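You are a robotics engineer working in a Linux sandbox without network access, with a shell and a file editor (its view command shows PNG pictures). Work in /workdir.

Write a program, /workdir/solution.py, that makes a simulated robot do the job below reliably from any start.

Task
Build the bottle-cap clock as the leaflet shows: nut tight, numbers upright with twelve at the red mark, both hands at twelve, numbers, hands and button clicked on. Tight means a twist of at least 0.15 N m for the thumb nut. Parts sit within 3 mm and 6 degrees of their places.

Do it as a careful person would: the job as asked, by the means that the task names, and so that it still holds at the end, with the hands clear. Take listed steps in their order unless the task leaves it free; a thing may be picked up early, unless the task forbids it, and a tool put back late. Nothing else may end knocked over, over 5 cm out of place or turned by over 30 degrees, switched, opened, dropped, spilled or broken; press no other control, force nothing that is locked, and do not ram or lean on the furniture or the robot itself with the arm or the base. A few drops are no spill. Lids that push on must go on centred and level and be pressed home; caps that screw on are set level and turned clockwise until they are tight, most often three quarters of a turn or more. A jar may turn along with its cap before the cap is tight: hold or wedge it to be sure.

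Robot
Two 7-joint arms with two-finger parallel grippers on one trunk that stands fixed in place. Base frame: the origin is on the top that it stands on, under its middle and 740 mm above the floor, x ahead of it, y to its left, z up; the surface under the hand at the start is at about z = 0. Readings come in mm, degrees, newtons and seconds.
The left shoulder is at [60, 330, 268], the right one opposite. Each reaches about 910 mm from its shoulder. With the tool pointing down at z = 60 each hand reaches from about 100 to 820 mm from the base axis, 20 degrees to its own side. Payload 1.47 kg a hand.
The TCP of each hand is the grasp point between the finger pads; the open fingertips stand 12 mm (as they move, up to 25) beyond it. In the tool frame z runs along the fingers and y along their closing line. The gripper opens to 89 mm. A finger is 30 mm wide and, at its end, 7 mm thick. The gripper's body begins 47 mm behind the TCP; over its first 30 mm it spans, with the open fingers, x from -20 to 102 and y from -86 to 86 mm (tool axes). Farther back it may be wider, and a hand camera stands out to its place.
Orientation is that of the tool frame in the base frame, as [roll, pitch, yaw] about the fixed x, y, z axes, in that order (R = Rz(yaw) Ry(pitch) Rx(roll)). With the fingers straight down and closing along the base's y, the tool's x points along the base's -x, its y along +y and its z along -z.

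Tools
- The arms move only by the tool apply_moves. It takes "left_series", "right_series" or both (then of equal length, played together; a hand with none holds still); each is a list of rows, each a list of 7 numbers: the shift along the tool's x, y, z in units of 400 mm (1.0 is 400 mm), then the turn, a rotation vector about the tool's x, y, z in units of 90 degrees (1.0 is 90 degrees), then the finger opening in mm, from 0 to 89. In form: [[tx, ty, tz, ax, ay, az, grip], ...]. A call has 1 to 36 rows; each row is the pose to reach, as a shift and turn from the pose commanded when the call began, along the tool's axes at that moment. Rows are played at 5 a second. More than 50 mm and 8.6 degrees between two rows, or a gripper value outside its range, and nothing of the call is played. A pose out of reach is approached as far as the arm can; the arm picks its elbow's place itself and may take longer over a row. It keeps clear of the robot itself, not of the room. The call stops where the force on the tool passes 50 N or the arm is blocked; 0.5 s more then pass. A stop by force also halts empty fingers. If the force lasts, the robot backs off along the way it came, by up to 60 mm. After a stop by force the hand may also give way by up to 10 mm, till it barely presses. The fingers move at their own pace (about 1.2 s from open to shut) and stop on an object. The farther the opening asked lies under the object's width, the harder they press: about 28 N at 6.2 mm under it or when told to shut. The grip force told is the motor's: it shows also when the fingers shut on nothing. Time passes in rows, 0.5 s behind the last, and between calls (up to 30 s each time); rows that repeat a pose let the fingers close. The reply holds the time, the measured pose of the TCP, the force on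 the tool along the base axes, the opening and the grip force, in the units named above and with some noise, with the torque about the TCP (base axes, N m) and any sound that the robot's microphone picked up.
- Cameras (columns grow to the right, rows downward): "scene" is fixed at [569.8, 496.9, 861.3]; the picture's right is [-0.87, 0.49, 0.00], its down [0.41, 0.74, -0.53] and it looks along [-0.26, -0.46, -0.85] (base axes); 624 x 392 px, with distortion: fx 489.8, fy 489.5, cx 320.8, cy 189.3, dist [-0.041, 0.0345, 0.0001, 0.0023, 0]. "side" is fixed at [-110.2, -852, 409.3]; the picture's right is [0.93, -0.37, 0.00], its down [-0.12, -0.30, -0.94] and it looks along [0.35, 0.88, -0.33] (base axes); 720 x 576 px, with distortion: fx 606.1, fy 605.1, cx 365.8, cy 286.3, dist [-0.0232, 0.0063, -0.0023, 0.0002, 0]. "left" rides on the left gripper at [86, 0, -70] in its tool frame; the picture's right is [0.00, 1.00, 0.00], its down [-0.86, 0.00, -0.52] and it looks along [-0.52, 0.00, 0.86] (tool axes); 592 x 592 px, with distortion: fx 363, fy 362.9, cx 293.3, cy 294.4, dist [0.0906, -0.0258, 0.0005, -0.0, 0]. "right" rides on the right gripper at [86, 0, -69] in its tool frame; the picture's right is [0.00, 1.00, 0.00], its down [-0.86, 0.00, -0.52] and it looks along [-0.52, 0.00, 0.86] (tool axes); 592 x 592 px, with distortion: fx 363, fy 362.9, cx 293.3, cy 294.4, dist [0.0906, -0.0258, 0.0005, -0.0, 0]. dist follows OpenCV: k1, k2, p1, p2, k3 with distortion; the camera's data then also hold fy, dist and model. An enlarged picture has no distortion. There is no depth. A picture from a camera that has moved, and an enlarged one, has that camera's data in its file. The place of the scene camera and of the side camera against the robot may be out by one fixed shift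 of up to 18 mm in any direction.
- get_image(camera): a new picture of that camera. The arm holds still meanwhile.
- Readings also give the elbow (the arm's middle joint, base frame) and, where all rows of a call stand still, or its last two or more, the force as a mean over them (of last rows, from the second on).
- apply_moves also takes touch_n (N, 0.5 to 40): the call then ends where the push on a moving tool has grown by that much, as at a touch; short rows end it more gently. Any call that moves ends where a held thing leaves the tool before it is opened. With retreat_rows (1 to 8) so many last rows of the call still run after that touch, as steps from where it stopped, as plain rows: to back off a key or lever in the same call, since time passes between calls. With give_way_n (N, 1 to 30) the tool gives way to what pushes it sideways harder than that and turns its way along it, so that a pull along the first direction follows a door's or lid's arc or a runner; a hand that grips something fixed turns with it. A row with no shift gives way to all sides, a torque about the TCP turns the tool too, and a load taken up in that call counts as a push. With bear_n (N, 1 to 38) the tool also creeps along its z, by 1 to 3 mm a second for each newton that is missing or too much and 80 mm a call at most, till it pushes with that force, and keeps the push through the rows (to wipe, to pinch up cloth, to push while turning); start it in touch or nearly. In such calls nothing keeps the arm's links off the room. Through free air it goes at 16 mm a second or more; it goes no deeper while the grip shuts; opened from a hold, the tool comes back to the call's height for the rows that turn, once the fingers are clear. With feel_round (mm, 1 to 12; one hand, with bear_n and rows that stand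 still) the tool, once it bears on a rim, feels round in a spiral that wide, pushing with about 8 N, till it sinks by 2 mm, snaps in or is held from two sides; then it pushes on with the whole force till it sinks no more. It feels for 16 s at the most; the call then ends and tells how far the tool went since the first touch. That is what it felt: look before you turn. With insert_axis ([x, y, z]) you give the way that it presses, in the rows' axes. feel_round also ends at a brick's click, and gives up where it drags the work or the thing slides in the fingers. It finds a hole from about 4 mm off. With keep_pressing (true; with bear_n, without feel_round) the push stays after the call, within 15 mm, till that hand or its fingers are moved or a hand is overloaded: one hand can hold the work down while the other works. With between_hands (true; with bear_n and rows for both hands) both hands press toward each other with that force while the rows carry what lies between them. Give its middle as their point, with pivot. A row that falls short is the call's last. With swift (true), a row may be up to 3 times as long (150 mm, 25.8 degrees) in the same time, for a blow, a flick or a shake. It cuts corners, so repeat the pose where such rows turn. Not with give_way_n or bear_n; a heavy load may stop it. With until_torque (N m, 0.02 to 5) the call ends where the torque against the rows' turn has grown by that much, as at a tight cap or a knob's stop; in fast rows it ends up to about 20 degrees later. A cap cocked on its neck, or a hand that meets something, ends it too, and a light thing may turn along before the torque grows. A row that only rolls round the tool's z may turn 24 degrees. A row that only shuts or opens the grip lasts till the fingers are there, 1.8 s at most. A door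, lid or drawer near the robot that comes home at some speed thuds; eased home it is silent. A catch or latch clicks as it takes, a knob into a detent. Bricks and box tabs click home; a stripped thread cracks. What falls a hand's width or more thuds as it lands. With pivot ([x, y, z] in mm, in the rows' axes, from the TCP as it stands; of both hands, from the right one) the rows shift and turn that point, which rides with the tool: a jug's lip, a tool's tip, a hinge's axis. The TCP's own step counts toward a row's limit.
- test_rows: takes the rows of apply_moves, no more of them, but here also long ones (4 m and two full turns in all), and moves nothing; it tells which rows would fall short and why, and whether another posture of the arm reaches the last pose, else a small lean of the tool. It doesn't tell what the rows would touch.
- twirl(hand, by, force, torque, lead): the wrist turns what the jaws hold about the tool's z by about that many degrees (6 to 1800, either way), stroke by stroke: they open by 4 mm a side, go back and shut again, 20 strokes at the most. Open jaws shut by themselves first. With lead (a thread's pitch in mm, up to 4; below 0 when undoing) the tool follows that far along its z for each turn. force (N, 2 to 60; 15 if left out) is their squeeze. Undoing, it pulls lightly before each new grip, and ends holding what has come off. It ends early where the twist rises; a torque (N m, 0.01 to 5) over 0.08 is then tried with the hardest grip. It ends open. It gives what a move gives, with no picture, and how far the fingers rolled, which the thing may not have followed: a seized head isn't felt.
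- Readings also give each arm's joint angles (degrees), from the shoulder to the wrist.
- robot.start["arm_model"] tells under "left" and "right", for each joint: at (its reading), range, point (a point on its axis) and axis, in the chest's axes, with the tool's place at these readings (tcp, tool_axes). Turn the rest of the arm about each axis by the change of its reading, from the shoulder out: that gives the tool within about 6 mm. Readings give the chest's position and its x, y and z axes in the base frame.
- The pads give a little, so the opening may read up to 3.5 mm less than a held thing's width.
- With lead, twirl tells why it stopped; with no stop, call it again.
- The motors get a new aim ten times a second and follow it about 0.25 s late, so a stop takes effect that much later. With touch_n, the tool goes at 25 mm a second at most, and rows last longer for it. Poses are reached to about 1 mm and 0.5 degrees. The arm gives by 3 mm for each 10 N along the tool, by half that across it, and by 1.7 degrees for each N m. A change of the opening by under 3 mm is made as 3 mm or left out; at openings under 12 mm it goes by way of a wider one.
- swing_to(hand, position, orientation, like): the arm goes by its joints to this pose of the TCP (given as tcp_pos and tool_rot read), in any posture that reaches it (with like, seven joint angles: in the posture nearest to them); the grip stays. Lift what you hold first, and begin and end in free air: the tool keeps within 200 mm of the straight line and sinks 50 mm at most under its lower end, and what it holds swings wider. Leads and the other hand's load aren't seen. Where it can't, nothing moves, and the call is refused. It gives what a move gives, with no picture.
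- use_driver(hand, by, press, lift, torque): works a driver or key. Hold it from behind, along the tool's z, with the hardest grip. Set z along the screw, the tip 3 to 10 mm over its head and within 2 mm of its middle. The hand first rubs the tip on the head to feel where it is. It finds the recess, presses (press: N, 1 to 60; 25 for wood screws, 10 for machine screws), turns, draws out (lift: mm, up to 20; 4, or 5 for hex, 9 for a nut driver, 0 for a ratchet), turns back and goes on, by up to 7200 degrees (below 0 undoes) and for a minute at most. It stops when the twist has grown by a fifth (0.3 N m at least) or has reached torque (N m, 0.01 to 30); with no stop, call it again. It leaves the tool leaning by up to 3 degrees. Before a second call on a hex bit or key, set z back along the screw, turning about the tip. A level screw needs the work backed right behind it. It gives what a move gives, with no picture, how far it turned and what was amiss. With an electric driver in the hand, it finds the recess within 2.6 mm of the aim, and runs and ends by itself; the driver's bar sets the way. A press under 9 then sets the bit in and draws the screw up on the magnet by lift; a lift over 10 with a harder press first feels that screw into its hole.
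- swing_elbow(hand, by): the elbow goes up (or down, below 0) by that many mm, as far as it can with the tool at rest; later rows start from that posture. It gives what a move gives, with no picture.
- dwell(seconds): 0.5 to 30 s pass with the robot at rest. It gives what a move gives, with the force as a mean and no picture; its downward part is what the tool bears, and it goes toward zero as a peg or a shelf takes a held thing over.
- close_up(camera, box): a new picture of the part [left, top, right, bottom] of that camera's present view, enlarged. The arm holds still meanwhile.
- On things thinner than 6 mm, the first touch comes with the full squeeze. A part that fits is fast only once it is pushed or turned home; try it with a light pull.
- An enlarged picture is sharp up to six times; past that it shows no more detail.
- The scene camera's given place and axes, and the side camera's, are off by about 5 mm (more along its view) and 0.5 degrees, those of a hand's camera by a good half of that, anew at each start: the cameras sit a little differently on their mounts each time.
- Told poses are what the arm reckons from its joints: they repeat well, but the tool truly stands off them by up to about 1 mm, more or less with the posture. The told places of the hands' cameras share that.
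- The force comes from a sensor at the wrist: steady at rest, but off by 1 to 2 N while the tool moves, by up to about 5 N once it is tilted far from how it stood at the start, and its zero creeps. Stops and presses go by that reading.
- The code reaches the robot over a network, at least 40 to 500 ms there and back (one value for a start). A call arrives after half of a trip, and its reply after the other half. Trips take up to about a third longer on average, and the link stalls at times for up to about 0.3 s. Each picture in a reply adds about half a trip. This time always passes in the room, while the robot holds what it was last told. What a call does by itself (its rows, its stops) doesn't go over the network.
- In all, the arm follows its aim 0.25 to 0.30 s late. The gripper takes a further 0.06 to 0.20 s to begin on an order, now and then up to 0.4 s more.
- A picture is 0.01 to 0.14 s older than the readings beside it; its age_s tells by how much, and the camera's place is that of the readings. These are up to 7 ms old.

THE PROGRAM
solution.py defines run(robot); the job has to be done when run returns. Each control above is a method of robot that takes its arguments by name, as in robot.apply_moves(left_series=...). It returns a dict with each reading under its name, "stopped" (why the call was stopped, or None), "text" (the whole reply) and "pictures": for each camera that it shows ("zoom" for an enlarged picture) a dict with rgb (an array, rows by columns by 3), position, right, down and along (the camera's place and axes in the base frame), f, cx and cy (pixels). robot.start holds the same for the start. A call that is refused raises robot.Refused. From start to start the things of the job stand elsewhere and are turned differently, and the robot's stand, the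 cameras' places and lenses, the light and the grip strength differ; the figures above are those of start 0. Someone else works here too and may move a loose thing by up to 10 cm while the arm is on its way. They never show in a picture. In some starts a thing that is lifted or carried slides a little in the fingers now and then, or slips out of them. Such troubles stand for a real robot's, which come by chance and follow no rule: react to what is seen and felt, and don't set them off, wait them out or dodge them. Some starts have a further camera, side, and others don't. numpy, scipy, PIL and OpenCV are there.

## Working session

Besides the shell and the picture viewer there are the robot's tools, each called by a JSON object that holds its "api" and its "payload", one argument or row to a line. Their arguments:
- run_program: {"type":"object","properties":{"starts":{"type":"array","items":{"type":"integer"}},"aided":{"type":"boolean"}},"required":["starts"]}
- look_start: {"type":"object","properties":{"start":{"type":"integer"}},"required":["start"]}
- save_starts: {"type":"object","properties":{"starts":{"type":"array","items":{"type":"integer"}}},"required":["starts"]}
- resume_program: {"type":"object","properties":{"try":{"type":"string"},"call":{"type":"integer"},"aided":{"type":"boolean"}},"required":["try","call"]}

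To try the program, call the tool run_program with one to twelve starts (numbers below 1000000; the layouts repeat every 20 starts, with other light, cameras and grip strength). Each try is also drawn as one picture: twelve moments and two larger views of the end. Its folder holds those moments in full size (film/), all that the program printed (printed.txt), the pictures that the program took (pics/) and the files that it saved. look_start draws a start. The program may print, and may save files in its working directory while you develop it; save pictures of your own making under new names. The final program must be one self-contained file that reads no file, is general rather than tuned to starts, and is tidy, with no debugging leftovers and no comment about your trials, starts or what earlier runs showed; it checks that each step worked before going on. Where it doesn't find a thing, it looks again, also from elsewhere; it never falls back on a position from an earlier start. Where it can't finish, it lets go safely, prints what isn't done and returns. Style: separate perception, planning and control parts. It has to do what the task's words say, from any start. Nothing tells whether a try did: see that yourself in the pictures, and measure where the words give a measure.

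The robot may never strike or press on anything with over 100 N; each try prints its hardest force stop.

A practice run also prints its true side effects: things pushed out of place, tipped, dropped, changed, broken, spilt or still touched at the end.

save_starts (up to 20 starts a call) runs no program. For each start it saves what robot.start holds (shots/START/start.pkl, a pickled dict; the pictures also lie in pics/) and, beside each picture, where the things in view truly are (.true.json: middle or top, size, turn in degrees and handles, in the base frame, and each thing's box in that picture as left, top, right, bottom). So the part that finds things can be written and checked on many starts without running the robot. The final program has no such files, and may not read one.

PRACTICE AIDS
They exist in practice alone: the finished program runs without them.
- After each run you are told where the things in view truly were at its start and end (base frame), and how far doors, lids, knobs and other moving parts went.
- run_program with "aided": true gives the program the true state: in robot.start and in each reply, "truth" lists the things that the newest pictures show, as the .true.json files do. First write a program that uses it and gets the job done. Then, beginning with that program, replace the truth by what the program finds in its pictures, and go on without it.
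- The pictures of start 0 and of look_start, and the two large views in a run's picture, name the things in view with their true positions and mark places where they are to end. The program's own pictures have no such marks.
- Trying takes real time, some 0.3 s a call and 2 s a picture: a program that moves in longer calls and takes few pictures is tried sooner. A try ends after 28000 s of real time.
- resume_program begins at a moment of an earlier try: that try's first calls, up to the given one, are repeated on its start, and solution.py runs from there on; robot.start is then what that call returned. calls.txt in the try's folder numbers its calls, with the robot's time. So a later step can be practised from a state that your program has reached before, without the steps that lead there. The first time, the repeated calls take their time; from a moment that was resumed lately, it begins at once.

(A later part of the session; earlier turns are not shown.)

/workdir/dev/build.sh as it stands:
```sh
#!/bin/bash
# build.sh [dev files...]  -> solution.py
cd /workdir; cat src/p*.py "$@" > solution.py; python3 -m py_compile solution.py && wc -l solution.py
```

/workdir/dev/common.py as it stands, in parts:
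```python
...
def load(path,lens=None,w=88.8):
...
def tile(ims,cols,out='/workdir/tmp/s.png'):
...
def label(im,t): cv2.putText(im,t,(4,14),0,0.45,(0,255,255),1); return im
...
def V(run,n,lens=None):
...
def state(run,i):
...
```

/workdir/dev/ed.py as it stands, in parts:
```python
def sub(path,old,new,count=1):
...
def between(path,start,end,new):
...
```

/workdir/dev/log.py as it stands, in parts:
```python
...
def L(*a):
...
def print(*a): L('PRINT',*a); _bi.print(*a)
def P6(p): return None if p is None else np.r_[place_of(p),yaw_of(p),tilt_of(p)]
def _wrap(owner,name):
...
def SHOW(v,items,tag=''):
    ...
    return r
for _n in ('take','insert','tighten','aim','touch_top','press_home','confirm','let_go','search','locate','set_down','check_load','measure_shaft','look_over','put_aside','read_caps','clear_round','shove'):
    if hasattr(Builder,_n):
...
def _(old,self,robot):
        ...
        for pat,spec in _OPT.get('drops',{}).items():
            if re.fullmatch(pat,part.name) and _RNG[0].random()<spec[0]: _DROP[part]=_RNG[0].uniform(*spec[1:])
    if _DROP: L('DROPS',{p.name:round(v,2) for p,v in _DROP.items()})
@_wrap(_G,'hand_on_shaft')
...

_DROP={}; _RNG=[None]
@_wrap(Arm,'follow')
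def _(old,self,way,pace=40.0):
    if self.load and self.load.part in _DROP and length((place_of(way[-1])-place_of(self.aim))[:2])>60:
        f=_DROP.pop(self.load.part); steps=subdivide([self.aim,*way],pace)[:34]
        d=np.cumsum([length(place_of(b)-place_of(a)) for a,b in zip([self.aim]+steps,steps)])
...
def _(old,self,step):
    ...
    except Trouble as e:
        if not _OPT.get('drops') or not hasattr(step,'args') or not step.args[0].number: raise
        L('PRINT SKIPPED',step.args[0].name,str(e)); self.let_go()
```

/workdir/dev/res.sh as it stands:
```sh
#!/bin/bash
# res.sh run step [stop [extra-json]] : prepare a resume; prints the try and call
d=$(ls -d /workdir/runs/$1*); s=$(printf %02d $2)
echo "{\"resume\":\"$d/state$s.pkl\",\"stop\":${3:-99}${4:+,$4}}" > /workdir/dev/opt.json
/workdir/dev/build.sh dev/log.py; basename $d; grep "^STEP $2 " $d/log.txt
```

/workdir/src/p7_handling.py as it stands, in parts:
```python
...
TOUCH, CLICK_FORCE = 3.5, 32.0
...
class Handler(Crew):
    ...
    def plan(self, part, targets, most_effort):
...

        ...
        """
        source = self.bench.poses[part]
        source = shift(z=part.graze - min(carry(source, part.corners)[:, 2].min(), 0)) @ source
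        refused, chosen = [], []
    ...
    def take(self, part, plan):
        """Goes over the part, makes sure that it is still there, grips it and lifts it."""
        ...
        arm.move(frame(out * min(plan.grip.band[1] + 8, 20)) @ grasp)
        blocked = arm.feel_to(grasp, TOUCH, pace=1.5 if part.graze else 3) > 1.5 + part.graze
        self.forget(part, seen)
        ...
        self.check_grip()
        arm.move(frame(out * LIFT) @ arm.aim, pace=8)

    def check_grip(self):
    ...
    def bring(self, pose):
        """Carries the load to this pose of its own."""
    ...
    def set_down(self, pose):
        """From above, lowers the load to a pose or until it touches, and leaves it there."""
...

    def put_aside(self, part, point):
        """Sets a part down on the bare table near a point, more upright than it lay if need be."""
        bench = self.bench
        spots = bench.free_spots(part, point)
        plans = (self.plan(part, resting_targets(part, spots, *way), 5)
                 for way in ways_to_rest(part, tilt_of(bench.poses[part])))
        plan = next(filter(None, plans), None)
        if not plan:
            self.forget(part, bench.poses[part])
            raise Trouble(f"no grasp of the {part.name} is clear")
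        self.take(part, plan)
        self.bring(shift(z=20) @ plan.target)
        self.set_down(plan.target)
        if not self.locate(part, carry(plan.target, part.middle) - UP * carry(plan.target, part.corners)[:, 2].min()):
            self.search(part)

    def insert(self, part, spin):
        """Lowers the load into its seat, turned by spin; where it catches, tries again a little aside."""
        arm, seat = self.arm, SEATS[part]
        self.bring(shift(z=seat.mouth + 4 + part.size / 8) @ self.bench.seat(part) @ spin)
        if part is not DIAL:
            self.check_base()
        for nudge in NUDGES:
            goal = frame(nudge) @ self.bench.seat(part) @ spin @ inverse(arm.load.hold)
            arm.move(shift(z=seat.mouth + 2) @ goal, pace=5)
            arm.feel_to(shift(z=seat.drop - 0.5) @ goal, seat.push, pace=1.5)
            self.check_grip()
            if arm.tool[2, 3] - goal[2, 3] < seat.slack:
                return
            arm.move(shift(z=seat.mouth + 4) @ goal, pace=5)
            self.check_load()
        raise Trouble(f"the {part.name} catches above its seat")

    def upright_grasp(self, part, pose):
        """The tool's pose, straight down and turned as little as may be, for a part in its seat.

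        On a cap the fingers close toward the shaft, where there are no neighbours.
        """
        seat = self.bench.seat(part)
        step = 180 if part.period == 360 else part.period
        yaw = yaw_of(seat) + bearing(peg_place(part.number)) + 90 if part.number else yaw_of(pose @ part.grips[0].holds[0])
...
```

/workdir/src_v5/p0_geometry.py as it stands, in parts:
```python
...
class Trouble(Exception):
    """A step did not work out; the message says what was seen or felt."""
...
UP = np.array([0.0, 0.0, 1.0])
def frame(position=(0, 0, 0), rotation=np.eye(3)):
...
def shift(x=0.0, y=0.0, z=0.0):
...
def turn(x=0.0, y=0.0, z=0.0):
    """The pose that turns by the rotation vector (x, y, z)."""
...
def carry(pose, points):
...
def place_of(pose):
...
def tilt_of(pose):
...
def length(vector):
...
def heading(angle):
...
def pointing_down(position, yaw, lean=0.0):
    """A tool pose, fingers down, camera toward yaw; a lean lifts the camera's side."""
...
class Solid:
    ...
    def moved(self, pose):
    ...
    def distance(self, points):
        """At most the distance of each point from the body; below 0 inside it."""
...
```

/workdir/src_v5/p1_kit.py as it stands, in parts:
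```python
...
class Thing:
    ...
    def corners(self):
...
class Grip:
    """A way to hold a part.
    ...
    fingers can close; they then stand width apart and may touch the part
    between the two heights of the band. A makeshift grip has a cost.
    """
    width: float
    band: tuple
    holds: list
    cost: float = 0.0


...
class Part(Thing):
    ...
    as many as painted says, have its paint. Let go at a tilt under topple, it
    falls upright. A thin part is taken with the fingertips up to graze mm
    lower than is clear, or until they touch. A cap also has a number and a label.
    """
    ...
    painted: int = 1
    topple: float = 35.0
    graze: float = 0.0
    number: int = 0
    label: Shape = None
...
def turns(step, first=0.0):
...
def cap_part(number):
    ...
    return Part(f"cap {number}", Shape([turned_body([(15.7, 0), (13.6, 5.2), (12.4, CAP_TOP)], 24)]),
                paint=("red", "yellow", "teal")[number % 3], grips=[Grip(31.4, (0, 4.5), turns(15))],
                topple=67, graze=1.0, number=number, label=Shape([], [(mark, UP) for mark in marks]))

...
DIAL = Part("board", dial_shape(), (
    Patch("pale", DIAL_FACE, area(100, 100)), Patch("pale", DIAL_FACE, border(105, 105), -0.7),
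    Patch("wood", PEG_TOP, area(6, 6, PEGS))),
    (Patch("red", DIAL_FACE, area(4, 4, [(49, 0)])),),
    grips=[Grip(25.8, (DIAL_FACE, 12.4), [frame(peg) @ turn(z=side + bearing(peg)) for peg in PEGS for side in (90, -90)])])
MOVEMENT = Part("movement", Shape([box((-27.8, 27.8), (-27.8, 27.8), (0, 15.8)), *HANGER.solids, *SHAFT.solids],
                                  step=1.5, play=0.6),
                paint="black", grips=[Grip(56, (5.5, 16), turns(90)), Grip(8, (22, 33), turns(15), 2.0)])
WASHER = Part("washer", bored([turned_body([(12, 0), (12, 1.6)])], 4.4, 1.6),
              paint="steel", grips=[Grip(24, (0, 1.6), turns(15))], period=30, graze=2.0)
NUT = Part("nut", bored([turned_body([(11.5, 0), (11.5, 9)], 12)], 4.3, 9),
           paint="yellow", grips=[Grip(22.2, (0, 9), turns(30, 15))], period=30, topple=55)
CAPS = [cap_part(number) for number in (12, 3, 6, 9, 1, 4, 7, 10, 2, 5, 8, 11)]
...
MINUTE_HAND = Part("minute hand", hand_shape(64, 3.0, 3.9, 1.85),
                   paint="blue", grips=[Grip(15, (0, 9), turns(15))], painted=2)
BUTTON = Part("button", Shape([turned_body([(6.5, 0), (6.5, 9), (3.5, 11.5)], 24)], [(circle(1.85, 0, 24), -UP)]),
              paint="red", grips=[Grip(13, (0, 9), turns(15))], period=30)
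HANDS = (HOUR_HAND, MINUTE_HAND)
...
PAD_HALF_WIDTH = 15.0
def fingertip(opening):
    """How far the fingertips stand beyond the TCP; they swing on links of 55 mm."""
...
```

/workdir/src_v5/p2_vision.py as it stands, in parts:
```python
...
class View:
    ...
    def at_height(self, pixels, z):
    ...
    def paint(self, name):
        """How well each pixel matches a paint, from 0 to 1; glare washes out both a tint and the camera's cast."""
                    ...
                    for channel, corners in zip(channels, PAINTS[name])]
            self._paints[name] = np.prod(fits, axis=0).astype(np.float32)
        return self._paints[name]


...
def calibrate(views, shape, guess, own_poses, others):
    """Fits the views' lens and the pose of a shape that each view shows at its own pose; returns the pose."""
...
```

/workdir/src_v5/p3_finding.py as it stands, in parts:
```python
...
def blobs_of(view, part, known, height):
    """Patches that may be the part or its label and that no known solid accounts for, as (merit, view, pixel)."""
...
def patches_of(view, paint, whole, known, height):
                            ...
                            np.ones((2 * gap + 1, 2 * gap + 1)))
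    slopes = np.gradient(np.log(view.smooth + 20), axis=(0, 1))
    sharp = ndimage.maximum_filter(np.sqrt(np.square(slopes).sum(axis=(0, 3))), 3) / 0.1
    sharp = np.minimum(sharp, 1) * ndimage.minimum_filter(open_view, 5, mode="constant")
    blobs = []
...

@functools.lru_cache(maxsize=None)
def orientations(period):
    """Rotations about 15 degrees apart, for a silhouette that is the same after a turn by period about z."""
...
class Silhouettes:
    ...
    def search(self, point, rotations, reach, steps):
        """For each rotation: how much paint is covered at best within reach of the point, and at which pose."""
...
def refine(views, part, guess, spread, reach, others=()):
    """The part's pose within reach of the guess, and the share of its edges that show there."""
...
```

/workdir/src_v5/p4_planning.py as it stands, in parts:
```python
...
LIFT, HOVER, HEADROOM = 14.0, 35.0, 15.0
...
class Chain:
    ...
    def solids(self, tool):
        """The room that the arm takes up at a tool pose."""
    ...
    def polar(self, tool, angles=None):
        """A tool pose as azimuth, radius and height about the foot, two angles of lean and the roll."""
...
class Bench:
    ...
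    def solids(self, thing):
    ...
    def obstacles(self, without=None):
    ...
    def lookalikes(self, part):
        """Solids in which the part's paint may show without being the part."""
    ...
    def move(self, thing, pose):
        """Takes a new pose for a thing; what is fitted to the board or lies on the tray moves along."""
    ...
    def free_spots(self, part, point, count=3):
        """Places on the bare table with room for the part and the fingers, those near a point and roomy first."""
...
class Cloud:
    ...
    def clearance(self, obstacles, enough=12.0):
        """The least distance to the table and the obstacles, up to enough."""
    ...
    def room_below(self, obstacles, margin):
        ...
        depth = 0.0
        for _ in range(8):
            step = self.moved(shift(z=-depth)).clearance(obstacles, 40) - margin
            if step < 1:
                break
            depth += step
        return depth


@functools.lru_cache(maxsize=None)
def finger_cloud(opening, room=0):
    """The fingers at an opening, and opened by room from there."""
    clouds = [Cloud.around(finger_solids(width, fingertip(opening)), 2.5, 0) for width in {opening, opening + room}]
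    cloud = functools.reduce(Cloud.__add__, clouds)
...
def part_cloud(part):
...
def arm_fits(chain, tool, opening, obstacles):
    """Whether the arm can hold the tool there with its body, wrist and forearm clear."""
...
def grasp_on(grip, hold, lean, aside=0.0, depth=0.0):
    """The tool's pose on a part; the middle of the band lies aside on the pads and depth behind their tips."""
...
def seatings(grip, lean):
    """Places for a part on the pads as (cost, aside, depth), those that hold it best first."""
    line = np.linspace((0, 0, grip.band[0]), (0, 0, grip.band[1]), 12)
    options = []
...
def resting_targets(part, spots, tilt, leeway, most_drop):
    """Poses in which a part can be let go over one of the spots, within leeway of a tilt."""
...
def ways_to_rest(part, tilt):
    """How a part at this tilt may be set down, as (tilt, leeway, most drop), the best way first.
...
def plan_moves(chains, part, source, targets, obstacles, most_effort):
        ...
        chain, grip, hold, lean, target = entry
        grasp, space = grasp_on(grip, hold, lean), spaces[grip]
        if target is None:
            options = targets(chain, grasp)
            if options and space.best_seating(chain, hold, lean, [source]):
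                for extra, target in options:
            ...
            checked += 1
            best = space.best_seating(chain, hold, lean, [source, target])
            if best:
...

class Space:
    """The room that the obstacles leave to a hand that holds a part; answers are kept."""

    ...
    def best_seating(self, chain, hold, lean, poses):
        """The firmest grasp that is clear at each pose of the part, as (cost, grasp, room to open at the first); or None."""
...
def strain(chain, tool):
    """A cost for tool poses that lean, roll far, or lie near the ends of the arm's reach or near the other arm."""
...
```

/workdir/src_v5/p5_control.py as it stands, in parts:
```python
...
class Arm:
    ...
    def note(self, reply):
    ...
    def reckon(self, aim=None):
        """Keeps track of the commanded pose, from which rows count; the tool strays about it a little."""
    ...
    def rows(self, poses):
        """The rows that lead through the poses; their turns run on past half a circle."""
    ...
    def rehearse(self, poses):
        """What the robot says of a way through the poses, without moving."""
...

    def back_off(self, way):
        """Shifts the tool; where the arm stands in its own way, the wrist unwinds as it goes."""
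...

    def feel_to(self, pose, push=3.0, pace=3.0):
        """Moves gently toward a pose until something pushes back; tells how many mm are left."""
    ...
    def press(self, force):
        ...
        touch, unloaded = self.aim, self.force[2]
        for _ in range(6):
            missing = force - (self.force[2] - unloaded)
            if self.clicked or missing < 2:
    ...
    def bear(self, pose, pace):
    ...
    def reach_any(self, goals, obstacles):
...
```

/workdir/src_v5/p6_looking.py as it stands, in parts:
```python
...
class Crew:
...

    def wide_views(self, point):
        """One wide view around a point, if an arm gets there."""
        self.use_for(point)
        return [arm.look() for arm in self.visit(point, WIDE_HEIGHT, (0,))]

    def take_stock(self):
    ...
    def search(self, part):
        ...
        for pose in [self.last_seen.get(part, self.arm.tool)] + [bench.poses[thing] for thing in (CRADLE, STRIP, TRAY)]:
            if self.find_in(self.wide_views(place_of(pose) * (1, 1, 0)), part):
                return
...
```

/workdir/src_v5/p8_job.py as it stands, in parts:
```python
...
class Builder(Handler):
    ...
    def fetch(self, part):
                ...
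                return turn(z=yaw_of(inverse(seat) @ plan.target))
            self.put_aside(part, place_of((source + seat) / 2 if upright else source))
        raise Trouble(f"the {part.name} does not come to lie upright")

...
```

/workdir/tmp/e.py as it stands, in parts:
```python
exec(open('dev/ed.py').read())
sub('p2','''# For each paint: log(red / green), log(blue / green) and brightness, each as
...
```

View /workdir/tmp/s.png

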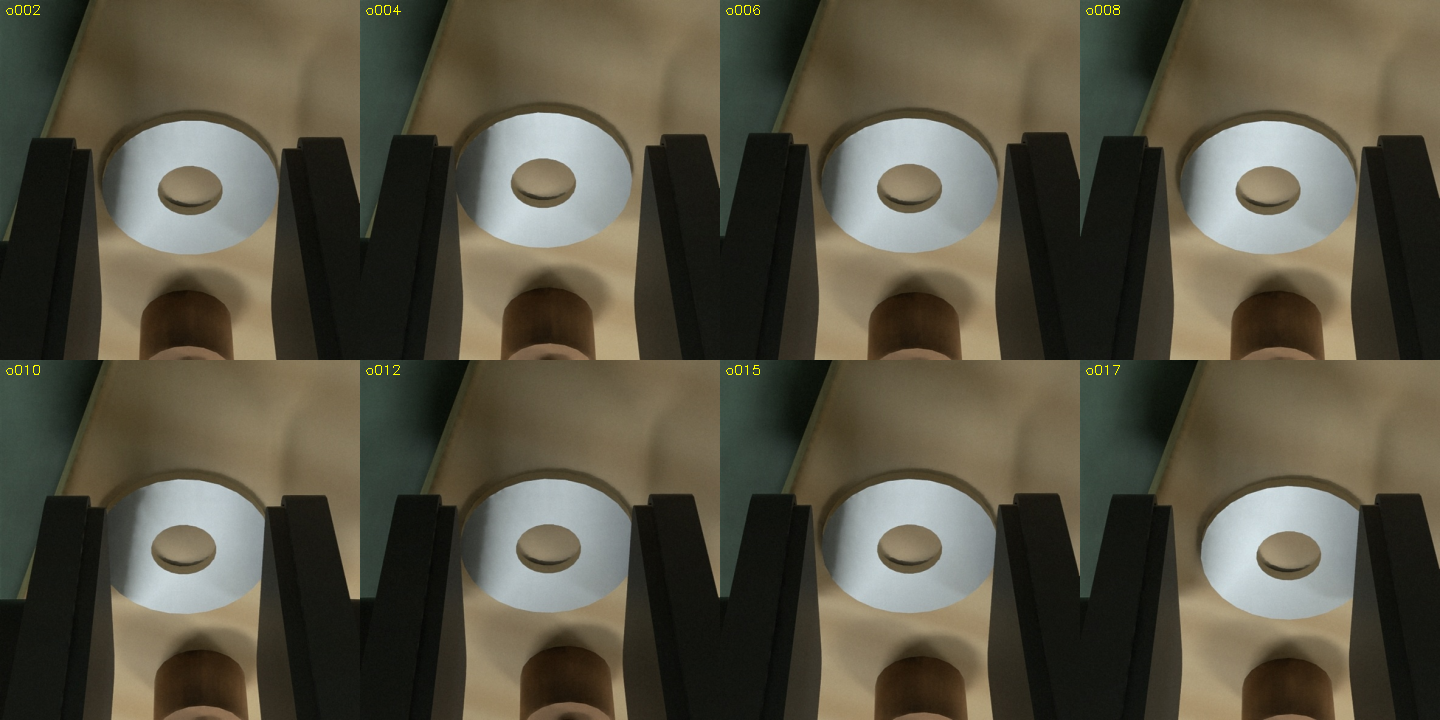

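```bash
cd /workdir && for d in runs/00[45]* runs/02[3-5]* runs/031* runs/037* runs/040*; do f=$d/log.txt; [ -f $f ] || continue; n=$(grep -c ^STEP $f); echo "$(basename $d) steps=$n $(awk '/^STEP/{s=$3" "$4} /INJECT /{inj=NR} /held thing left/{ if (NR>inj+2 || inj==0) printf "[OUT %s] ", s} /SLID/{printf "[slid %s] ", s}' $f | sed 's/ after//g' | cut -c1-200)"; done
```

```text
023_start20 steps=2 
023_start23 steps=2 
023_start24 steps=22 [OUT cap 6] [OUT cap 6] [OUT cap 6] [OUT cap 6] 
023_start26 steps=2 
023_start27 steps=2 
023_start37 steps=2 
024_start24 steps=0 
025_start40 steps=20 
025_start43 steps=6 [slid nut] 
025_start46 steps=2 
025_start47 steps=22 
025_start48 steps=22 [slid cap 10] 
025_start49 steps=21 
025_start52 steps=22 [slid nut] 
025_start57 steps=8 [slid nut] [slid cap 3] 
031_start63 steps=7 [OUT cap 12] [OUT cap 12] 
031_start66 steps=20 [slid nut] 
031_start69 steps=19 [slid nut] 
031_start70 steps=19 [slid nut] [slid cap 4] 
031_start76 steps=3 [OUT movement] [OUT movement] 
031_start77 steps=19 
037_start21 steps=22 [slid nut] 
037_start33 steps=22 [slid nut] [slid button] 
037_start38 steps=22 
037_start39 steps=22 [OUT movement] [OUT movement] [OUT movement] [OUT movement] [slid cap 10] [OUT minute hand] [OUT minute hand] 
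040_start82 steps=5 
040_start91 steps=20 
040_start94 steps=2 
040_start95 steps=5 
```

```bash
cd /workdir && cat > dev/exp_washer.py <<'E'

def _bear(arm,pose,pace=1.0):
    arm.note(arm.robot.apply_moves(**arm.rows(subdivide([arm.aim,pose],pace)+[pose]*2))); arm.aim=pose
    if arm.reply['stopped']: arm.wait(); arm.reckon(); arm.aim=frame(place_of(arm.aim),pose[:3,:3])
def _exp(self):
    arm,bench=self.arm,self.bench
    pose=frame((437.8,-158.8,10.0))@turn(z=6)
    for force,opening,lean,aside in _OPT['cases']:
        tool=pointing_down(place_of(pose),21,lean)
        tip=fingertip(24)
        tool=tool@shift(x=aside,z=-tip)
        tool=shift(z=pose[2,3]-carry(tool,[(x,0,tip) for x in (-16,16)])[:,2].min())@tool
        arm.opening=28
        arm.move(shift(z=35)@tool)
        seen=self.see(WASHER,pose,(3,3,0.3,0,0,3),3,[])
        if seen is None: L('lost'); return
        tool=frame((place_of(seen)-place_of(pose))*(1,1,0))@tool; pose=frame((*seen[:2,3],10.0))
        arm.move(shift(z=6)@tool)
        arm.feel_to(shift(z=-3)@tool,2.0,pace=1.5)
        touch=arm.aim
        if force: _bear(arm,shift(z=-force/2.5)@arm.aim)
        arm.opening=opening; _bear(arm,arm.aim); _bear(arm,arm.aim)
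        w=arm.width; z=arm.tool[2,3]-touch[2,3]
        _bear(arm,shift(z=8)@touch,2)
        v=arm.look(place_of(pose),50); SHOW(v,[])
        p,s=refine([v],WASHER,pose,(3,3,0.1,0,0,3),3)
        L('CASE',force,opening,lean,aside,'closed',w,'rose',z,'lifted',arm.width,'still there',s,'view',v.n)
        _bear(arm,shift(z=0.6)@touch,2)
        arm.opening=30; _bear(arm,arm.aim)
        arm.move(shift(z=20)@touch)
Builder.steps=lambda self: iter([lambda:_exp(self)])
E
dev/res.sh 040_start82 4 5 '"sync":"right","cases":[[3,19,20,15],[10,19,20,15],[3,16,20,15],[10,16,20,15],[5,19,40,15],[10,16,40,15],[10,22,8,13],[10,17,8,13],[30,22.5,0,0],[30,17,0,0],[15,22,20,11]]' >/dev/null; dev/build.sh dev/log.py dev/exp_washer.py
```

```text
2818 solution.py
```

{"api": "resume_program", "payload": {
  "try": "040_start82",
  "call": 244
}}

```text
start 82: the program ran to its end; ended at 686 s after 140 calls; force stops 0; side effects: none; picture: runs/042_start82/film.png
truly, at the start (base frame, mm): clock movement middle [140.0, 148.0, 29.0], turned 24.0 degrees; clock face board middle [326.0, 283.0, 42.0], turned -89.0 degrees; steel washer middle [411.0, -169.0, 21.0], turned -89.0 degrees; number cap middle [164.0, -215.0, 26.0], turned -62.0 degrees; number cap middle [178.0, -265.0, 26.0], turned -99.0 degrees; number cap middle [193.0, -315.0, 26.0], turned -69.0 degrees; number cap middle [207.0, -365.0, 26.0], turned -44.0 degrees; number cap middle [214.0, -201.0, 26.0], turned -84.0 degrees; number cap middle [228.0, -251.0, 26.0], turned -56.0 degrees; number cap middle [243.0, -301.0, 26.0], turned -106.0 degrees; number cap middle [257.0, -351.0, 26.0], turned -66.0 degrees; number cap middle [264.0, -186.0, 26.0], turned -89.0 degrees; number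 cap middle [278.0, -236.0, 26.0], turned -50.0 degrees; number cap middle [293.0, -286.0, 26.0], turned -80.0 degrees; number cap middle [307.0, -336.0, 26.0], turned -39.0 degrees; thumb nut middle [477.0, -228.0, 15.0], turned 104.0 degrees
truly, at the end (base frame, mm): clock movement middle [357.0, 0.0, 41.0], turned -90.0 degrees; clock face board middle [346.0, -1.0, 35.0], turned -90.0 degrees; steel washer middle [432.0, -156.0, 11.0], turned -91.0 degrees; number cap middle [164.0, -215.0, 26.0], turned -62.0 degrees; number cap middle [178.0, -265.0, 26.0], turned -99.0 degrees; number cap middle [193.0, -315.0, 26.0], turned -69.0 degrees; number cap middle [207.0, -365.0, 26.0], turned -44.0 degrees; number cap middle [214.0, -201.0, 26.0], turned -84.0 degrees; number cap middle [228.0, -251.0, 26.0], turned -56.0 degrees; number cap middle [243.0, -301.0, 26.0], turned -106.0 degrees; number cap middle [257.0, -351.0, 26.0], turned -66.0 degrees; number cap middle [264.0, -186.0, 26.0], turned -89.0 degrees; number cap middle [278.0, -236.0, 26.0], turned -50.0 degrees; number cap middle [293.0, -286.0, 26.0], turned -80.0 degrees; number cap middle [307.0, -336.0, 26.0], turned -39.0 degrees; thumb nut middle [484.0, -226.0, 15.0], turned 105.0 degrees
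Not fitted: washer, nut, cap 12, cap 3, cap 6, cap 9, cap 1, cap 4, cap 7, cap 10, cap 2, cap 5, cap 8, cap 11, hour hand, minute hand, button.
```

```bash
cd /workdir && grep -E 'CASE|PRINT|lost|left the' runs/042*/log.txt | cut -c1-150
```

```text
CASE 3 19 20 15 closed 22.0 rose 0.2 lifted 22.0 still there 0.38 view 2
CASE 10 19 20 15 closed 22.0 rose -0.1 lifted 22.0 still there 0.41 view 4
CASE 3 16 20 15 closed 21.6 rose 0.1 lifted 21.6 still there 0.37 view 6
CASE 10 16 20 15 closed 22.0 rose 0.3 lifted 22.0 still there 0.53 view 8
CASE 5 19 40 15 closed 22.0 rose 0.1 lifted 22.0 still there 0.29 view 10
CASE 10 16 40 15 closed 22.0 rose -0.0 lifted 22.0 still there 0.35 view 12
CASE 10 22 8 13 closed 22.0 rose -0.0 lifted 21.2 still there 0.96 view 14
CASE 10 17 8 13 closed 22.0 rose -0.0 lifted 22.0 still there 0.23 view 16
    r #305 625.5 [434.2, -155.5, 38.6, 21.2, 0.1] w 22.9 F [0.2, 0.5, 0.4] stopped in row 8 (right hand): the held thing left the tool; the commanded 
CASE 30 22.5 0 0 closed 21.2 rose 0.5 lifted 22.9 still there 0.98 view 18
    r #318 647.4 [434.8, -155.4, 40.0, 21.0, 0.1] w 17.3 F [0.0, 0.3, -0.2] stopped in row 9 (right hand): the held thing left the tool; the commanded
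CASE 30 17 0 0 closed 15.1 rose 1.21 lifted 17.3 still there 1.0 view 20
    r #331 670.0 [435.8, -154.5, 46.2, 20.9, 19.9] w 22.3 F [0.0, 0.3, -0.2] stopped in row 8 (right hand): the held thing left the tool; the commande
CASE 15 22 20 11 closed 22.9 rose -0.01 lifted 22.0 still there 0.86 view 22
PRINT Not fitted: washer, nut, cap 12, cap 3, cap 6, cap 9, cap 1, cap 4, cap 7, cap 10, cap 2, cap 5, cap 8, cap 11, hour hand, minute hand, button.
```

```bash
cd /workdir && cd runs/042* && python3 ../../dev/multi.py 4 300 o002.jpg o006.jpg o012.jpg o016.jpg
```

```text
(no output)
```

View /workdir/tmp/s.png

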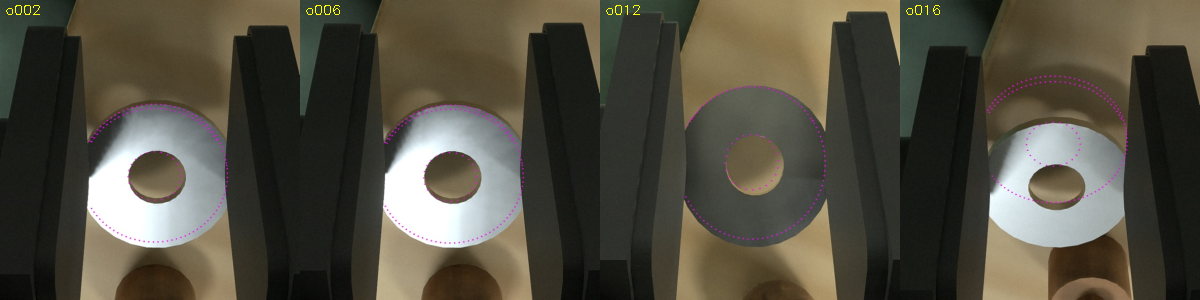

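```bash
cd /workdir && cat > tmp/a.py <<'E'
exec(open('dev/ed.py').read())
# --- grips
sub('p1','''    between the two heights of the band. A makeshift grip has a cost.
    """
    width: float
    band: tuple
    holds: list
    cost: float = 0.0
''','''    between the two heights of the band. A makeshift grip has a cost. For a
    thin part the fingertips go up to graze mm lower than is clear, or until
    they touch; only their corners get hold of a flat one on a bare top.
    """
    width: float
    band: tuple
    holds: list
    cost: float = 0.0
    graze: float = 0.0
    by_corners: bool = False
''')
sub('p1','''falls upright. A thin part is taken with the fingertips up to graze mm
    lower than is clear, or until they touch. A cap also has a number and a label.''','''falls upright. A cap also has a number and a label.''')
sub('p1','''    topple: float = 35.0
    graze: float = 0.0
''','''    topple: float = 35.0
''')
sub('p1','''grips=[Grip(31.4, (0, 4.5), turns(15))],
                topple=67, graze=1.0, number''','''grips=[Grip(31.4, (0, 4.5), turns(15), graze=1.0)],
                topple=67, number''')
sub('p1','''paint="steel", grips=[Grip(24, (0, 1.6), turns(15))], period=30, graze=2.0)''','''paint="steel", period=30,
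              grips=[Grip(24, (-1, 1.6), turns(15)), Grip(24, (0, 1.6), turns(15), graze=2.5, by_corners=True)])''')
sub('p4','''    line = np.linspace((0, 0, grip.band[0])''','''    if grip.by_corners:
        return [(0.0, -math.copysign(PAD_HALF_WIDTH, lean), 1.5)] if 15 < abs(lean) < 35 else []
    line = np.linspace((0, 0, grip.band[0])''')
sub('p4','''        grasp, space = grasp_on(grip, hold, lean), spaces[grip]
''','''        grasp, space, raised = grasp_on(grip, hold, lean), spaces[grip], shift(z=grip.graze) @ source
''')
sub('p4','space.best_seating(chain, hold, lean, [source])','space.best_seating(chain, hold, lean, [raised])')
sub('p4','space.best_seating(chain, hold, lean, [source, target])','space.best_seating(chain, hold, lean, [raised, target])')
sub('p7','shift(z=part.graze - min(carry(source, part.corners)[:, 2].min(), 0))','shift(z=-min(carry(source, part.corners)[:, 2].min(), 0))')
sub('p7','pace=1.5 if part.graze else 3) > 1.5 + part.graze','pace=1.5 if plan.grip.graze else 3) > 1.5 + plan.grip.graze')
sub('p7','''        arm.move(frame(out * LIFT) @ arm.aim, pace=8)
''','''        arm.back_off(out * LIFT, pace=8)
''')
# --- back off
between('p5','    def back_off(self','    def feel_to(','''    def back_off(self, way, pace=15.0):
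        """Shifts the tool; where the robot stands in its own way, the wrist unwinds or a load also moves aside."""
        sense = np.sign(self.chain.polar(self.tool, self.angles)[5])
        asides = [far * heading(angle) for far in (15, 40) for angle in (0, 45, -45, 90, -90)] if self.load else []
        goals = [frame(way + aside) @ self.aim for aside in (0, *asides)]
        goals += [goals[0] @ turn(z=sense * unwinding) for unwinding in (10, 25, 50, 90)]
        goal = next((goal for goal in goals if "fall short" not in self.rehearse(subdivide([self.aim, goal], pace))), goals[0])
        self.move(goal, pace)

''')
# --- steel without backdrop
sub('p2','''            self._paints[name] = np.prod(fits, axis=0).astype(np.float32)
        return self._paints[name]
''','''            member = np.prod(fits, axis=0).astype(np.float32)
            self._paints[name] = self.without_backdrop(member) if name == "steel" else member
        return self._paints[name]

    def slopes(self):
        """How fast the colour changes at each pixel."""
        return np.sqrt(np.square(np.gradient(np.log(self.smooth + 20), axis=(0, 1))).sum(axis=(0, 3)))

    def without_backdrop(self, member):
        """Takes from a paint the wide, even areas that share it, such as the board or a paper."""
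        labels = ndimage.label((member > 0.3) & (self.slopes() < 0.035))[0]
        scale = self.scale(self.at_height(self.size / 2, 20))
        backdrop = (labels > 0) & (np.bincount(labels.ravel())[labels] > 700 * scale ** 2)
        member = member * ~ndimage.binary_dilation(backdrop, iterations=2)
        return ndimage.grey_opening(member, 3)
''')
sub('p3','''    slopes = np.gradient(np.log(view.smooth + 20), axis=(0, 1))
    sharp = ndimage.maximum_filter(np.sqrt(np.square(slopes).sum(axis=(0, 3))), 3) / 0.1
''','''    sharp = ndimage.maximum_filter(view.slopes(), 5 if paint == "steel" else 3) / 0.1
''')
# --- drags
sub('p4','''@functools.lru_cache(maxsize=None)
def finger_cloud(''','''@functools.lru_cache(maxsize=None)
def finger_cloud(''')
sub('p4','''            depth += step
        return depth
''','''            depth += step
        return depth

    def free_run(self, obstacles, way, margin, most):
        """How far, up to most, the points can move along a way and still keep a margin; below 0 if they lack it now."""
        runs = np.arange(0, most + 3.5, 3)
        return next((run for run in runs if self.moved(frame(run * way)).clearance(obstacles, 2) < margin), runs[-1]) - 3
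''')
sub('p4','''class Space:
''','''def plan_drags(chains, part, pose, obstacles):
    """Yields ways to draw a part along with the shut fingers on its top, as (chain, tool, shift), the longest first."""
    body = carry(pose, part.shape.solids[0].corners)
    top = np.r_[body[:, :2].mean(axis=0), body[:, 2].max() - 1]
    near = [solid for solid in obstacles if solid.distance(top) < 150]
    sliding, drags = part_cloud(part).moved(shift(z=1.5) @ pose), []
    margin = min(sliding.clearance(near), 0) - 1
    for angle in range(0, 360, 15):
        way = heading(angle)
        free = sliding.free_run(near, way, margin, 60)
        for spin, back, lean in itertools.product((0, 90, 180, 270), (0, part.width / 3), (0, 30)):
            tool = pointing_down(top - back * way, angle + spin, lean) @ shift(15 * bool(lean), 0, -fingertip(0))
            run = finger_cloud(0).moved(tool).free_run(near, way, 0.7, free) if free > 8 else 0
            drags += [(strain(chain, tool) + back / 10 - run / 8, chain, tool, run * way) for chain in chains if run > 8]
    for _, chain, tool, way in sorted(drags, key=lambda drag: drag[0]):
        if all(arm_fits(chain, frame(step) @ tool, 0, obstacles) for step in (HOVER * UP, 0 * way, way)):
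            yield chain, tool, way


class Space:
''')
between('p7','    def put_aside(','    def insert(','''    def put_aside(self, part, point):
        """Sets a part down on the bare table near a point, more upright than it lay if need be; tells whether it could."""
        bench = self.bench
        spots = bench.free_spots(part, point)
        plans = (self.plan(part, resting_targets(part, spots, *way), 5)
                 for way in ways_to_rest(part, tilt_of(bench.poses[part])))
        plan = next(filter(None, plans), None)
        if plan:
            self.take(part, plan)
            self.bring(shift(z=20) @ plan.target)
            self.set_down(plan.target)
            self.relocate(part, shift(z=-carry(plan.target, part.corners)[:, 2].min()) @ plan.target)
        return plan is not None

    def relocate(self, part, pose):
        """Finds a part that has been left at about this pose."""
        self.forget(part, pose)
        if not self.locate(part, carry(pose, part.middle)):
            self.search(part)

    def make_room(self, part):
        """For a part that no grasp gets at, takes a loose neighbour away, or else draws the part into the open."""
        bench = self.bench
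        point = carry(bench.poses[part], part.shape.solids[0].corners.mean(axis=0))
        gaps = {other: min(solid.distance(point) for solid in bench.solids(other))
                for other in (NUT, *CAPS, *HANDS, BUTTON) if other in bench.poses and other not in (part, *bench.fitted)}
        if not any(gaps[other] < part.width / 2 + 15 and self.put_aside(other, point) for other in sorted(gaps, key=gaps.get)):
            self.drag(part)

    def drag(self, part):
        """Rests the shut fingers on a part and draws it along."""
        pose = self.bench.poses[part]
        drags = plan_drags(self.chains, part, pose, self.bench.obstacles(part))
        for chain, tool, way in itertools.islice(drags, 8 * self.setbacks, 8 * self.setbacks + 8):
            self.use(chain)
            self.calibrate()
            arm = self.arm
            arm.opening = 0.0
            if arm.reach_any([shift(z=20) @ tool], self.obstacles()):
                self.forget(part, pose)
                arm.feel_to(shift(z=-5) @ tool, TOUCH, pace=2)
                arm.bear(shift(z=-1.5) @ arm.aim, 1.0)
                arm.feel_to(frame(way) @ arm.aim, 12)
                arm.back_off(HOVER * UP)
                return self.relocate(part, frame(way) @ pose)
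        self.forget(part, pose)
        raise Trouble(f"the fingers cannot get at the {part.name}")

''')
sub('p8','''        for _ in range(6):
            source, seat''','''        for _ in range(8):
            source, seat''')
sub('p8','''            self.put_aside(part, place_of((source + seat) / 2 if upright else source))
''','''            if not self.put_aside(part, place_of((source + seat) / 2 if upright else source)):
                self.make_room(part)
''')
s=open('dev/log.py').read()
s=s.replace("'clear_round','shove'","'make_room','drag'")
s=s.replace("if not _OPT.get('drops') or not hasattr(step,'args') or not step.args[0].number: raise","if not _OPT.get('drops') or not hasattr(step,'args') or step.args[0] in (MOVEMENT,DIAL): raise")
s=s.replace("_DROP[part]=_RNG[0].uniform(*spec[1:])","_DROP[part]=list(_RNG[0].uniform(*spec[1:3],size=spec[3] if len(spec)>3 else 1).round(2))")
s=s.replace("{p.name:round(v,2) for p,v in _DROP.items()}","{p.name:list(map(float,v)) for p,v in _DROP.items()}")
s=s.replace("if self.load and self.load.part in _DROP and length(","if self.load and _DROP.get(self.load.part) and _INS[0] and length(")
s=s.replace("f=_DROP.pop(self.load.part);","f=_DROP[self.load.part].pop(); _BLD[0].setbacks_reset=True;")
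s=s.replace("_DROP={}; _RNG=[None]","""_DROP={}; _RNG=[None]; _INS=[0]; _BLD=[None]
@_wrap(Builder,'insert')
def _(old,self,*a):
    _INS[0]=1; _BLD[0]=self
    try: return old(self,*a)
    finally: _INS[0]=0""")
open('dev/log.py','w').write(s)
E
python3 tmp/a.py; cat > tmp/b.py <<'E'
exec(open('/workdir/dev/common.py').read())
import time
b=state('040_start95',4); bench=b.bench; bench.poses.pop(WASHER)
ims=[]
for n in (61,65,69):
    v=V('040_start95',n)
    bl=blobs_of(v,WASHER,bench.lookalikes(WASHER),12)
    print(n,[(round(m,2),v.at_height(p,35).round()[:2].tolist()) for m,_,p in sorted(bl,key=lambda b:-b[0])[:5]])
    ims.append(cv2.resize(np.uint8(np.dstack([v.paint('steel')*255]*3)*0.6+v.rgb[...,::-1]*0.4),(480,480)))
for run,n in (('040_start82',60),('040_start82',61),('040_start82',46)):
    v=V(run,n); ims.append(cv2.resize(np.uint8(np.dstack([v.paint('steel')*255]*3)*0.6+v.rgb[...,::-1]*0.4),(480,480)))
tile(ims,3)
b=state('040_start91',19); bench=b.bench
pose=frame((429.04, -40.32, 9.74))@turn(z=6.5)@turn(y=7.3)@turn(x=180); print(P6(pose),carry(pose,MINUTE_HAND.corners)[:,2].min())
t=time.time()
for c,tool,way in itertools.islice(plan_drags(b.chains,MINUTE_HAND,pose,bench.obstacles(MINUTE_HAND)),6): print(c.foot,P6(tool),way,time.time()-t)
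E
python3 tmp/b.py
```

```text
61 [(np.float32(0.64), [314.0, 46.0]), (np.float32(0.6), [350.0, 168.0]), (np.float32(0.6), [317.0, 159.0]), (np.float32(0.59), [290.0, 70.0]), (np.float32(0.53), [280.0, 98.0])]
65 [(np.float32(0.55), [281.0, 101.0]), (np.float32(0.53), [317.0, 45.0]), (np.float32(0.53), [289.0, 67.0]), (np.float32(0.5), [347.0, 166.0]), (np.float32(0.41), [421.0, 75.0])]
69 [(np.float32(0.03), [400.0, -591.0])]
[429.04 -40.32   9.74   6.5  172.7 ] -0.14003454782039526
[  59.93 -329.91    0.  ] [429.21 -40.38  38.42  -0.   150.  ] [-60.   0.   0.] 0.3155231475830078
[ 60.07 330.09   0.  ] [428.47 -41.12  38.42 -90.   150.  ] [-60.   0.   0.] 0.32474279403686523
[ 60.07 330.09   0.  ] [429.21 -40.38  38.42  -0.   150.  ] [-60.   0.   0.] 0.3331277370452881
[  59.93 -329.91    0.  ] [428.47 -41.12  38.42 -90.   150.  ] [-60.   0.   0.] 0.3403632640838623
[ 60.07 330.09   0.  ] [427.74 -40.38  38.42 180.   150.  ] [-60.   0.   0.] 0.3480064868927002
[  59.93 -329.91    0.  ] [427.74 -40.38  38.42 180.   150.  ] [-60.   0.   0.] 0.3550279140472412
```

View /workdir/tmp/s.png

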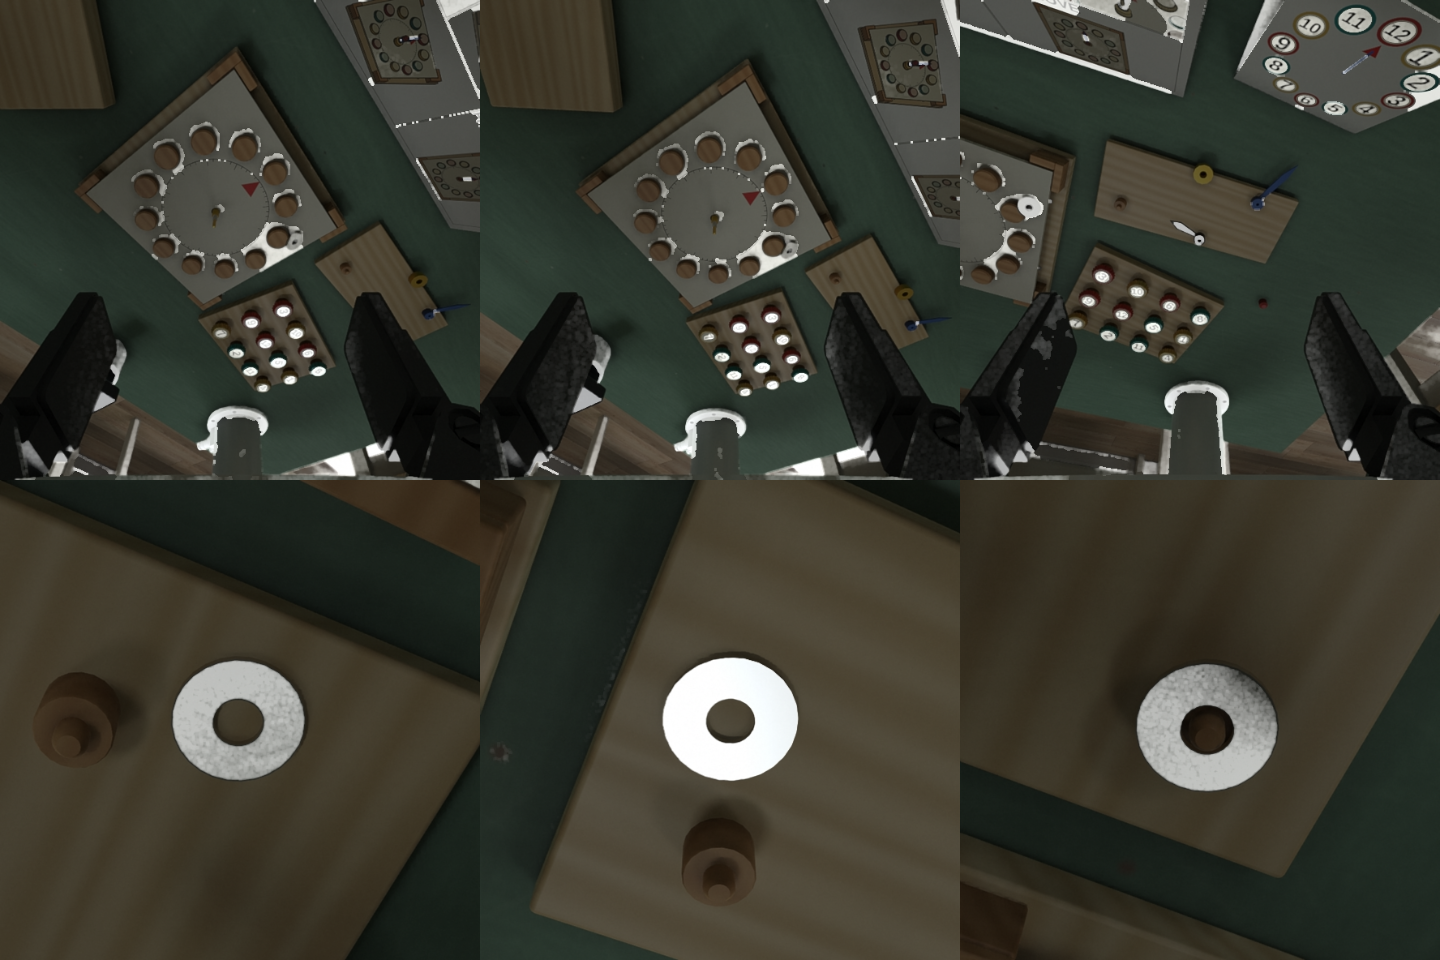

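```bash
cd /workdir && cat > tmp/a.py <<'E'
exec(open('dev/ed.py').read())
sub('p2','''        member = member * ~ndimage.binary_dilation(backdrop, iterations=2)
        return ndimage.grey_opening(member, 3)
''','''        member = member * ~ndimage.binary_dilation(backdrop, iterations=2)
        return ndimage.grey_opening(member, max(3, round(2.5 * scale)))
''')
between('p4','    sliding, drags = part_cloud','    for _, chain, tool, way in sorted(drags','''    sliding, drags = part_cloud(part).moved(shift(z=1.5) @ pose), []
    walls = [solid for solid in near if solid.high[2] > sliding.points[:, 2].min()]
    margin = min(sliding.clearance(near), 0) - 1
    for angle in range(0, 360, 15):
        way = heading(angle)
        free = sliding.free_run(near, way, margin, 60)
        for spin, back, lean in itertools.product((0, 90, 180, 270), (0, part.width / 3), (0, 30)):
            tool = pointing_down(top - back * way, angle + spin, lean) @ shift(15 * bool(lean), 0, -fingertip(0))
            run = finger_cloud(0).moved(tool).free_run(near, way, 0.7, free) if free > 8 else 0
            room = min([40, *(solid.distance(body.mean(axis=0) + run * way) for solid in walls)])
            drags += [(strain(chain, tool) + (back - run - room) / 8, chain, tool, run * way) for chain in chains if run > 8]
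''')
sub('p4','as (chain, tool, shift), the longest first."""','as (chain, tool, shift), the best first."""')
sub('p6','''    def wide_views(self, point):
        """One wide view around a point, if an arm gets there."""
        self.use_for(point)
        return [arm.look() for arm in self.visit(point, WIDE_HEIGHT, (0,))]
''','''    def wide_views(self, point, enlarged=False):
        """A wide view around a point, if an arm gets there, and four enlarged parts of it if asked for."""
        self.use_for(point)
        tiles = [(point + (x, y, 30), 150) for x, y in itertools.product((-50, 50), repeat=2) if enlarged]
        return [arm.look(*tile) for arm in self.visit(point, WIDE_HEIGHT, (0,)) for tile in [(), *tiles]]
''')
sub('p6','self.wide_views(place_of(pose) * (1, 1, 0)), part)','self.wide_views(place_of(pose) * (1, 1, 0), enlarged=part is WASHER), part)')
E
python3 tmp/a.py; grep -A12 'INJECT washer' runs/040_start95/log.txt | cut -c1-110;  grep -A16 'INJECT minute' runs/040_start91/log.txt | cut -c1-110
```

```text
INJECT washer at [393.84, 19.8, 57.79]
    r #210 389.4 [359.6, 80.2, 98.7, 56.3, 0.1] w 31.7 F [0.5, 0.0, 0.0]
    r #211 390.9 [359.6, 80.1, 98.6, 56.3, 0.1] w 15.7 F [0.5, 0.0, 0.0]
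PRINT Setback: INJECTED drop.
 > let_go
    r #212 392.1 [359.6, 80.1, 98.6, 56.3, 0.1] w 15.7 F [0.4, -0.2, 0.0]
    r #213 393.2 [359.6, 80.1, 98.6, 56.3, 0.1] w 19.5 F [0.5, -0.1, 0.0]
    r #215 395.2 [360.2, 79.6, 149.1, 56.3, 0.1] w 19.5 F [0.4, 0.0, -0.3]
    r #217 397.9 [315.1, 17.1, 260.1, 56.4, 0.4] w 19.5 F [0.2, 0.3, 0.0]
    r #218 401.1 [296.6, -8.1, 280.1, 53.8, 0.2] w 19.5 F [0.5, 0.0, 0.0]
    r #219 402.4 [296.8, -8.1, 279.9, 53.7, 0.1] w 19.5 F [0.4, 0.0, 0.0]
 > search washer
    r #221 405.6 [407.4, 146.2, 289.2, 53.6, 0.2] w 88.8 F [0.1, 0.0, -0.2]
INJECT minute hand at [445.02, -55.29, 51.86]
    r #749 1271.0 [393.7, 12.8, 87.3, -1.0, 0.0] w 23.2 F [-0.5, -0.7, -1.1]
    r #750 1272.3 [393.8, 12.7, 87.3, -1.0, 0.1] w 6.4 F [-0.7, -0.6, -1.0]
PRINT Setback: INJECTED drop.
 > let_go
    r #751 1273.4 [393.8, 12.7, 87.3, -1.0, 0.1] w 6.4 F [-0.6, -0.5, -1.2]
    r #752 1274.4 [393.8, 12.7, 87.3, -1.0, 0.1] w 10.4 F [-0.5, -0.5, -1.1]
    r #754 1276.1 [394.1, 13.1, 137.5, -1.0, 0.1] w 10.4 F [-0.8, -0.1, -1.1]
    r #756 1278.2 [360.8, -21.3, 260.1, -1.0, 0.0] w 10.4 F [-0.5, -0.7, -0.7]
    r #757 1279.9 [338.7, -43.8, 280.0, 45.5, 0.1] w 10.4 F [-0.3, -0.6, -0.9]
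    r #758 1281.0 [338.8, -43.8, 280.0, 45.6, 0.1] w 10.4 F [-0.6, -0.5, -0.9]
 > search minute hand
    r #760 1283.8 [450.5, 72.1, 289.6, 45.6, 0.2] w 88.8 F [-1.1, -0.4, -0.8]
    view 160 r #761
 > locate minute hand [448.75, -38.73, 4.0]
    r #763 1290.2 [447.8, -37.6, 114.6, -53.0, 0.4] w 88.8 F [-0.7, -0.6, -1.2]
    view 161 r #764
```

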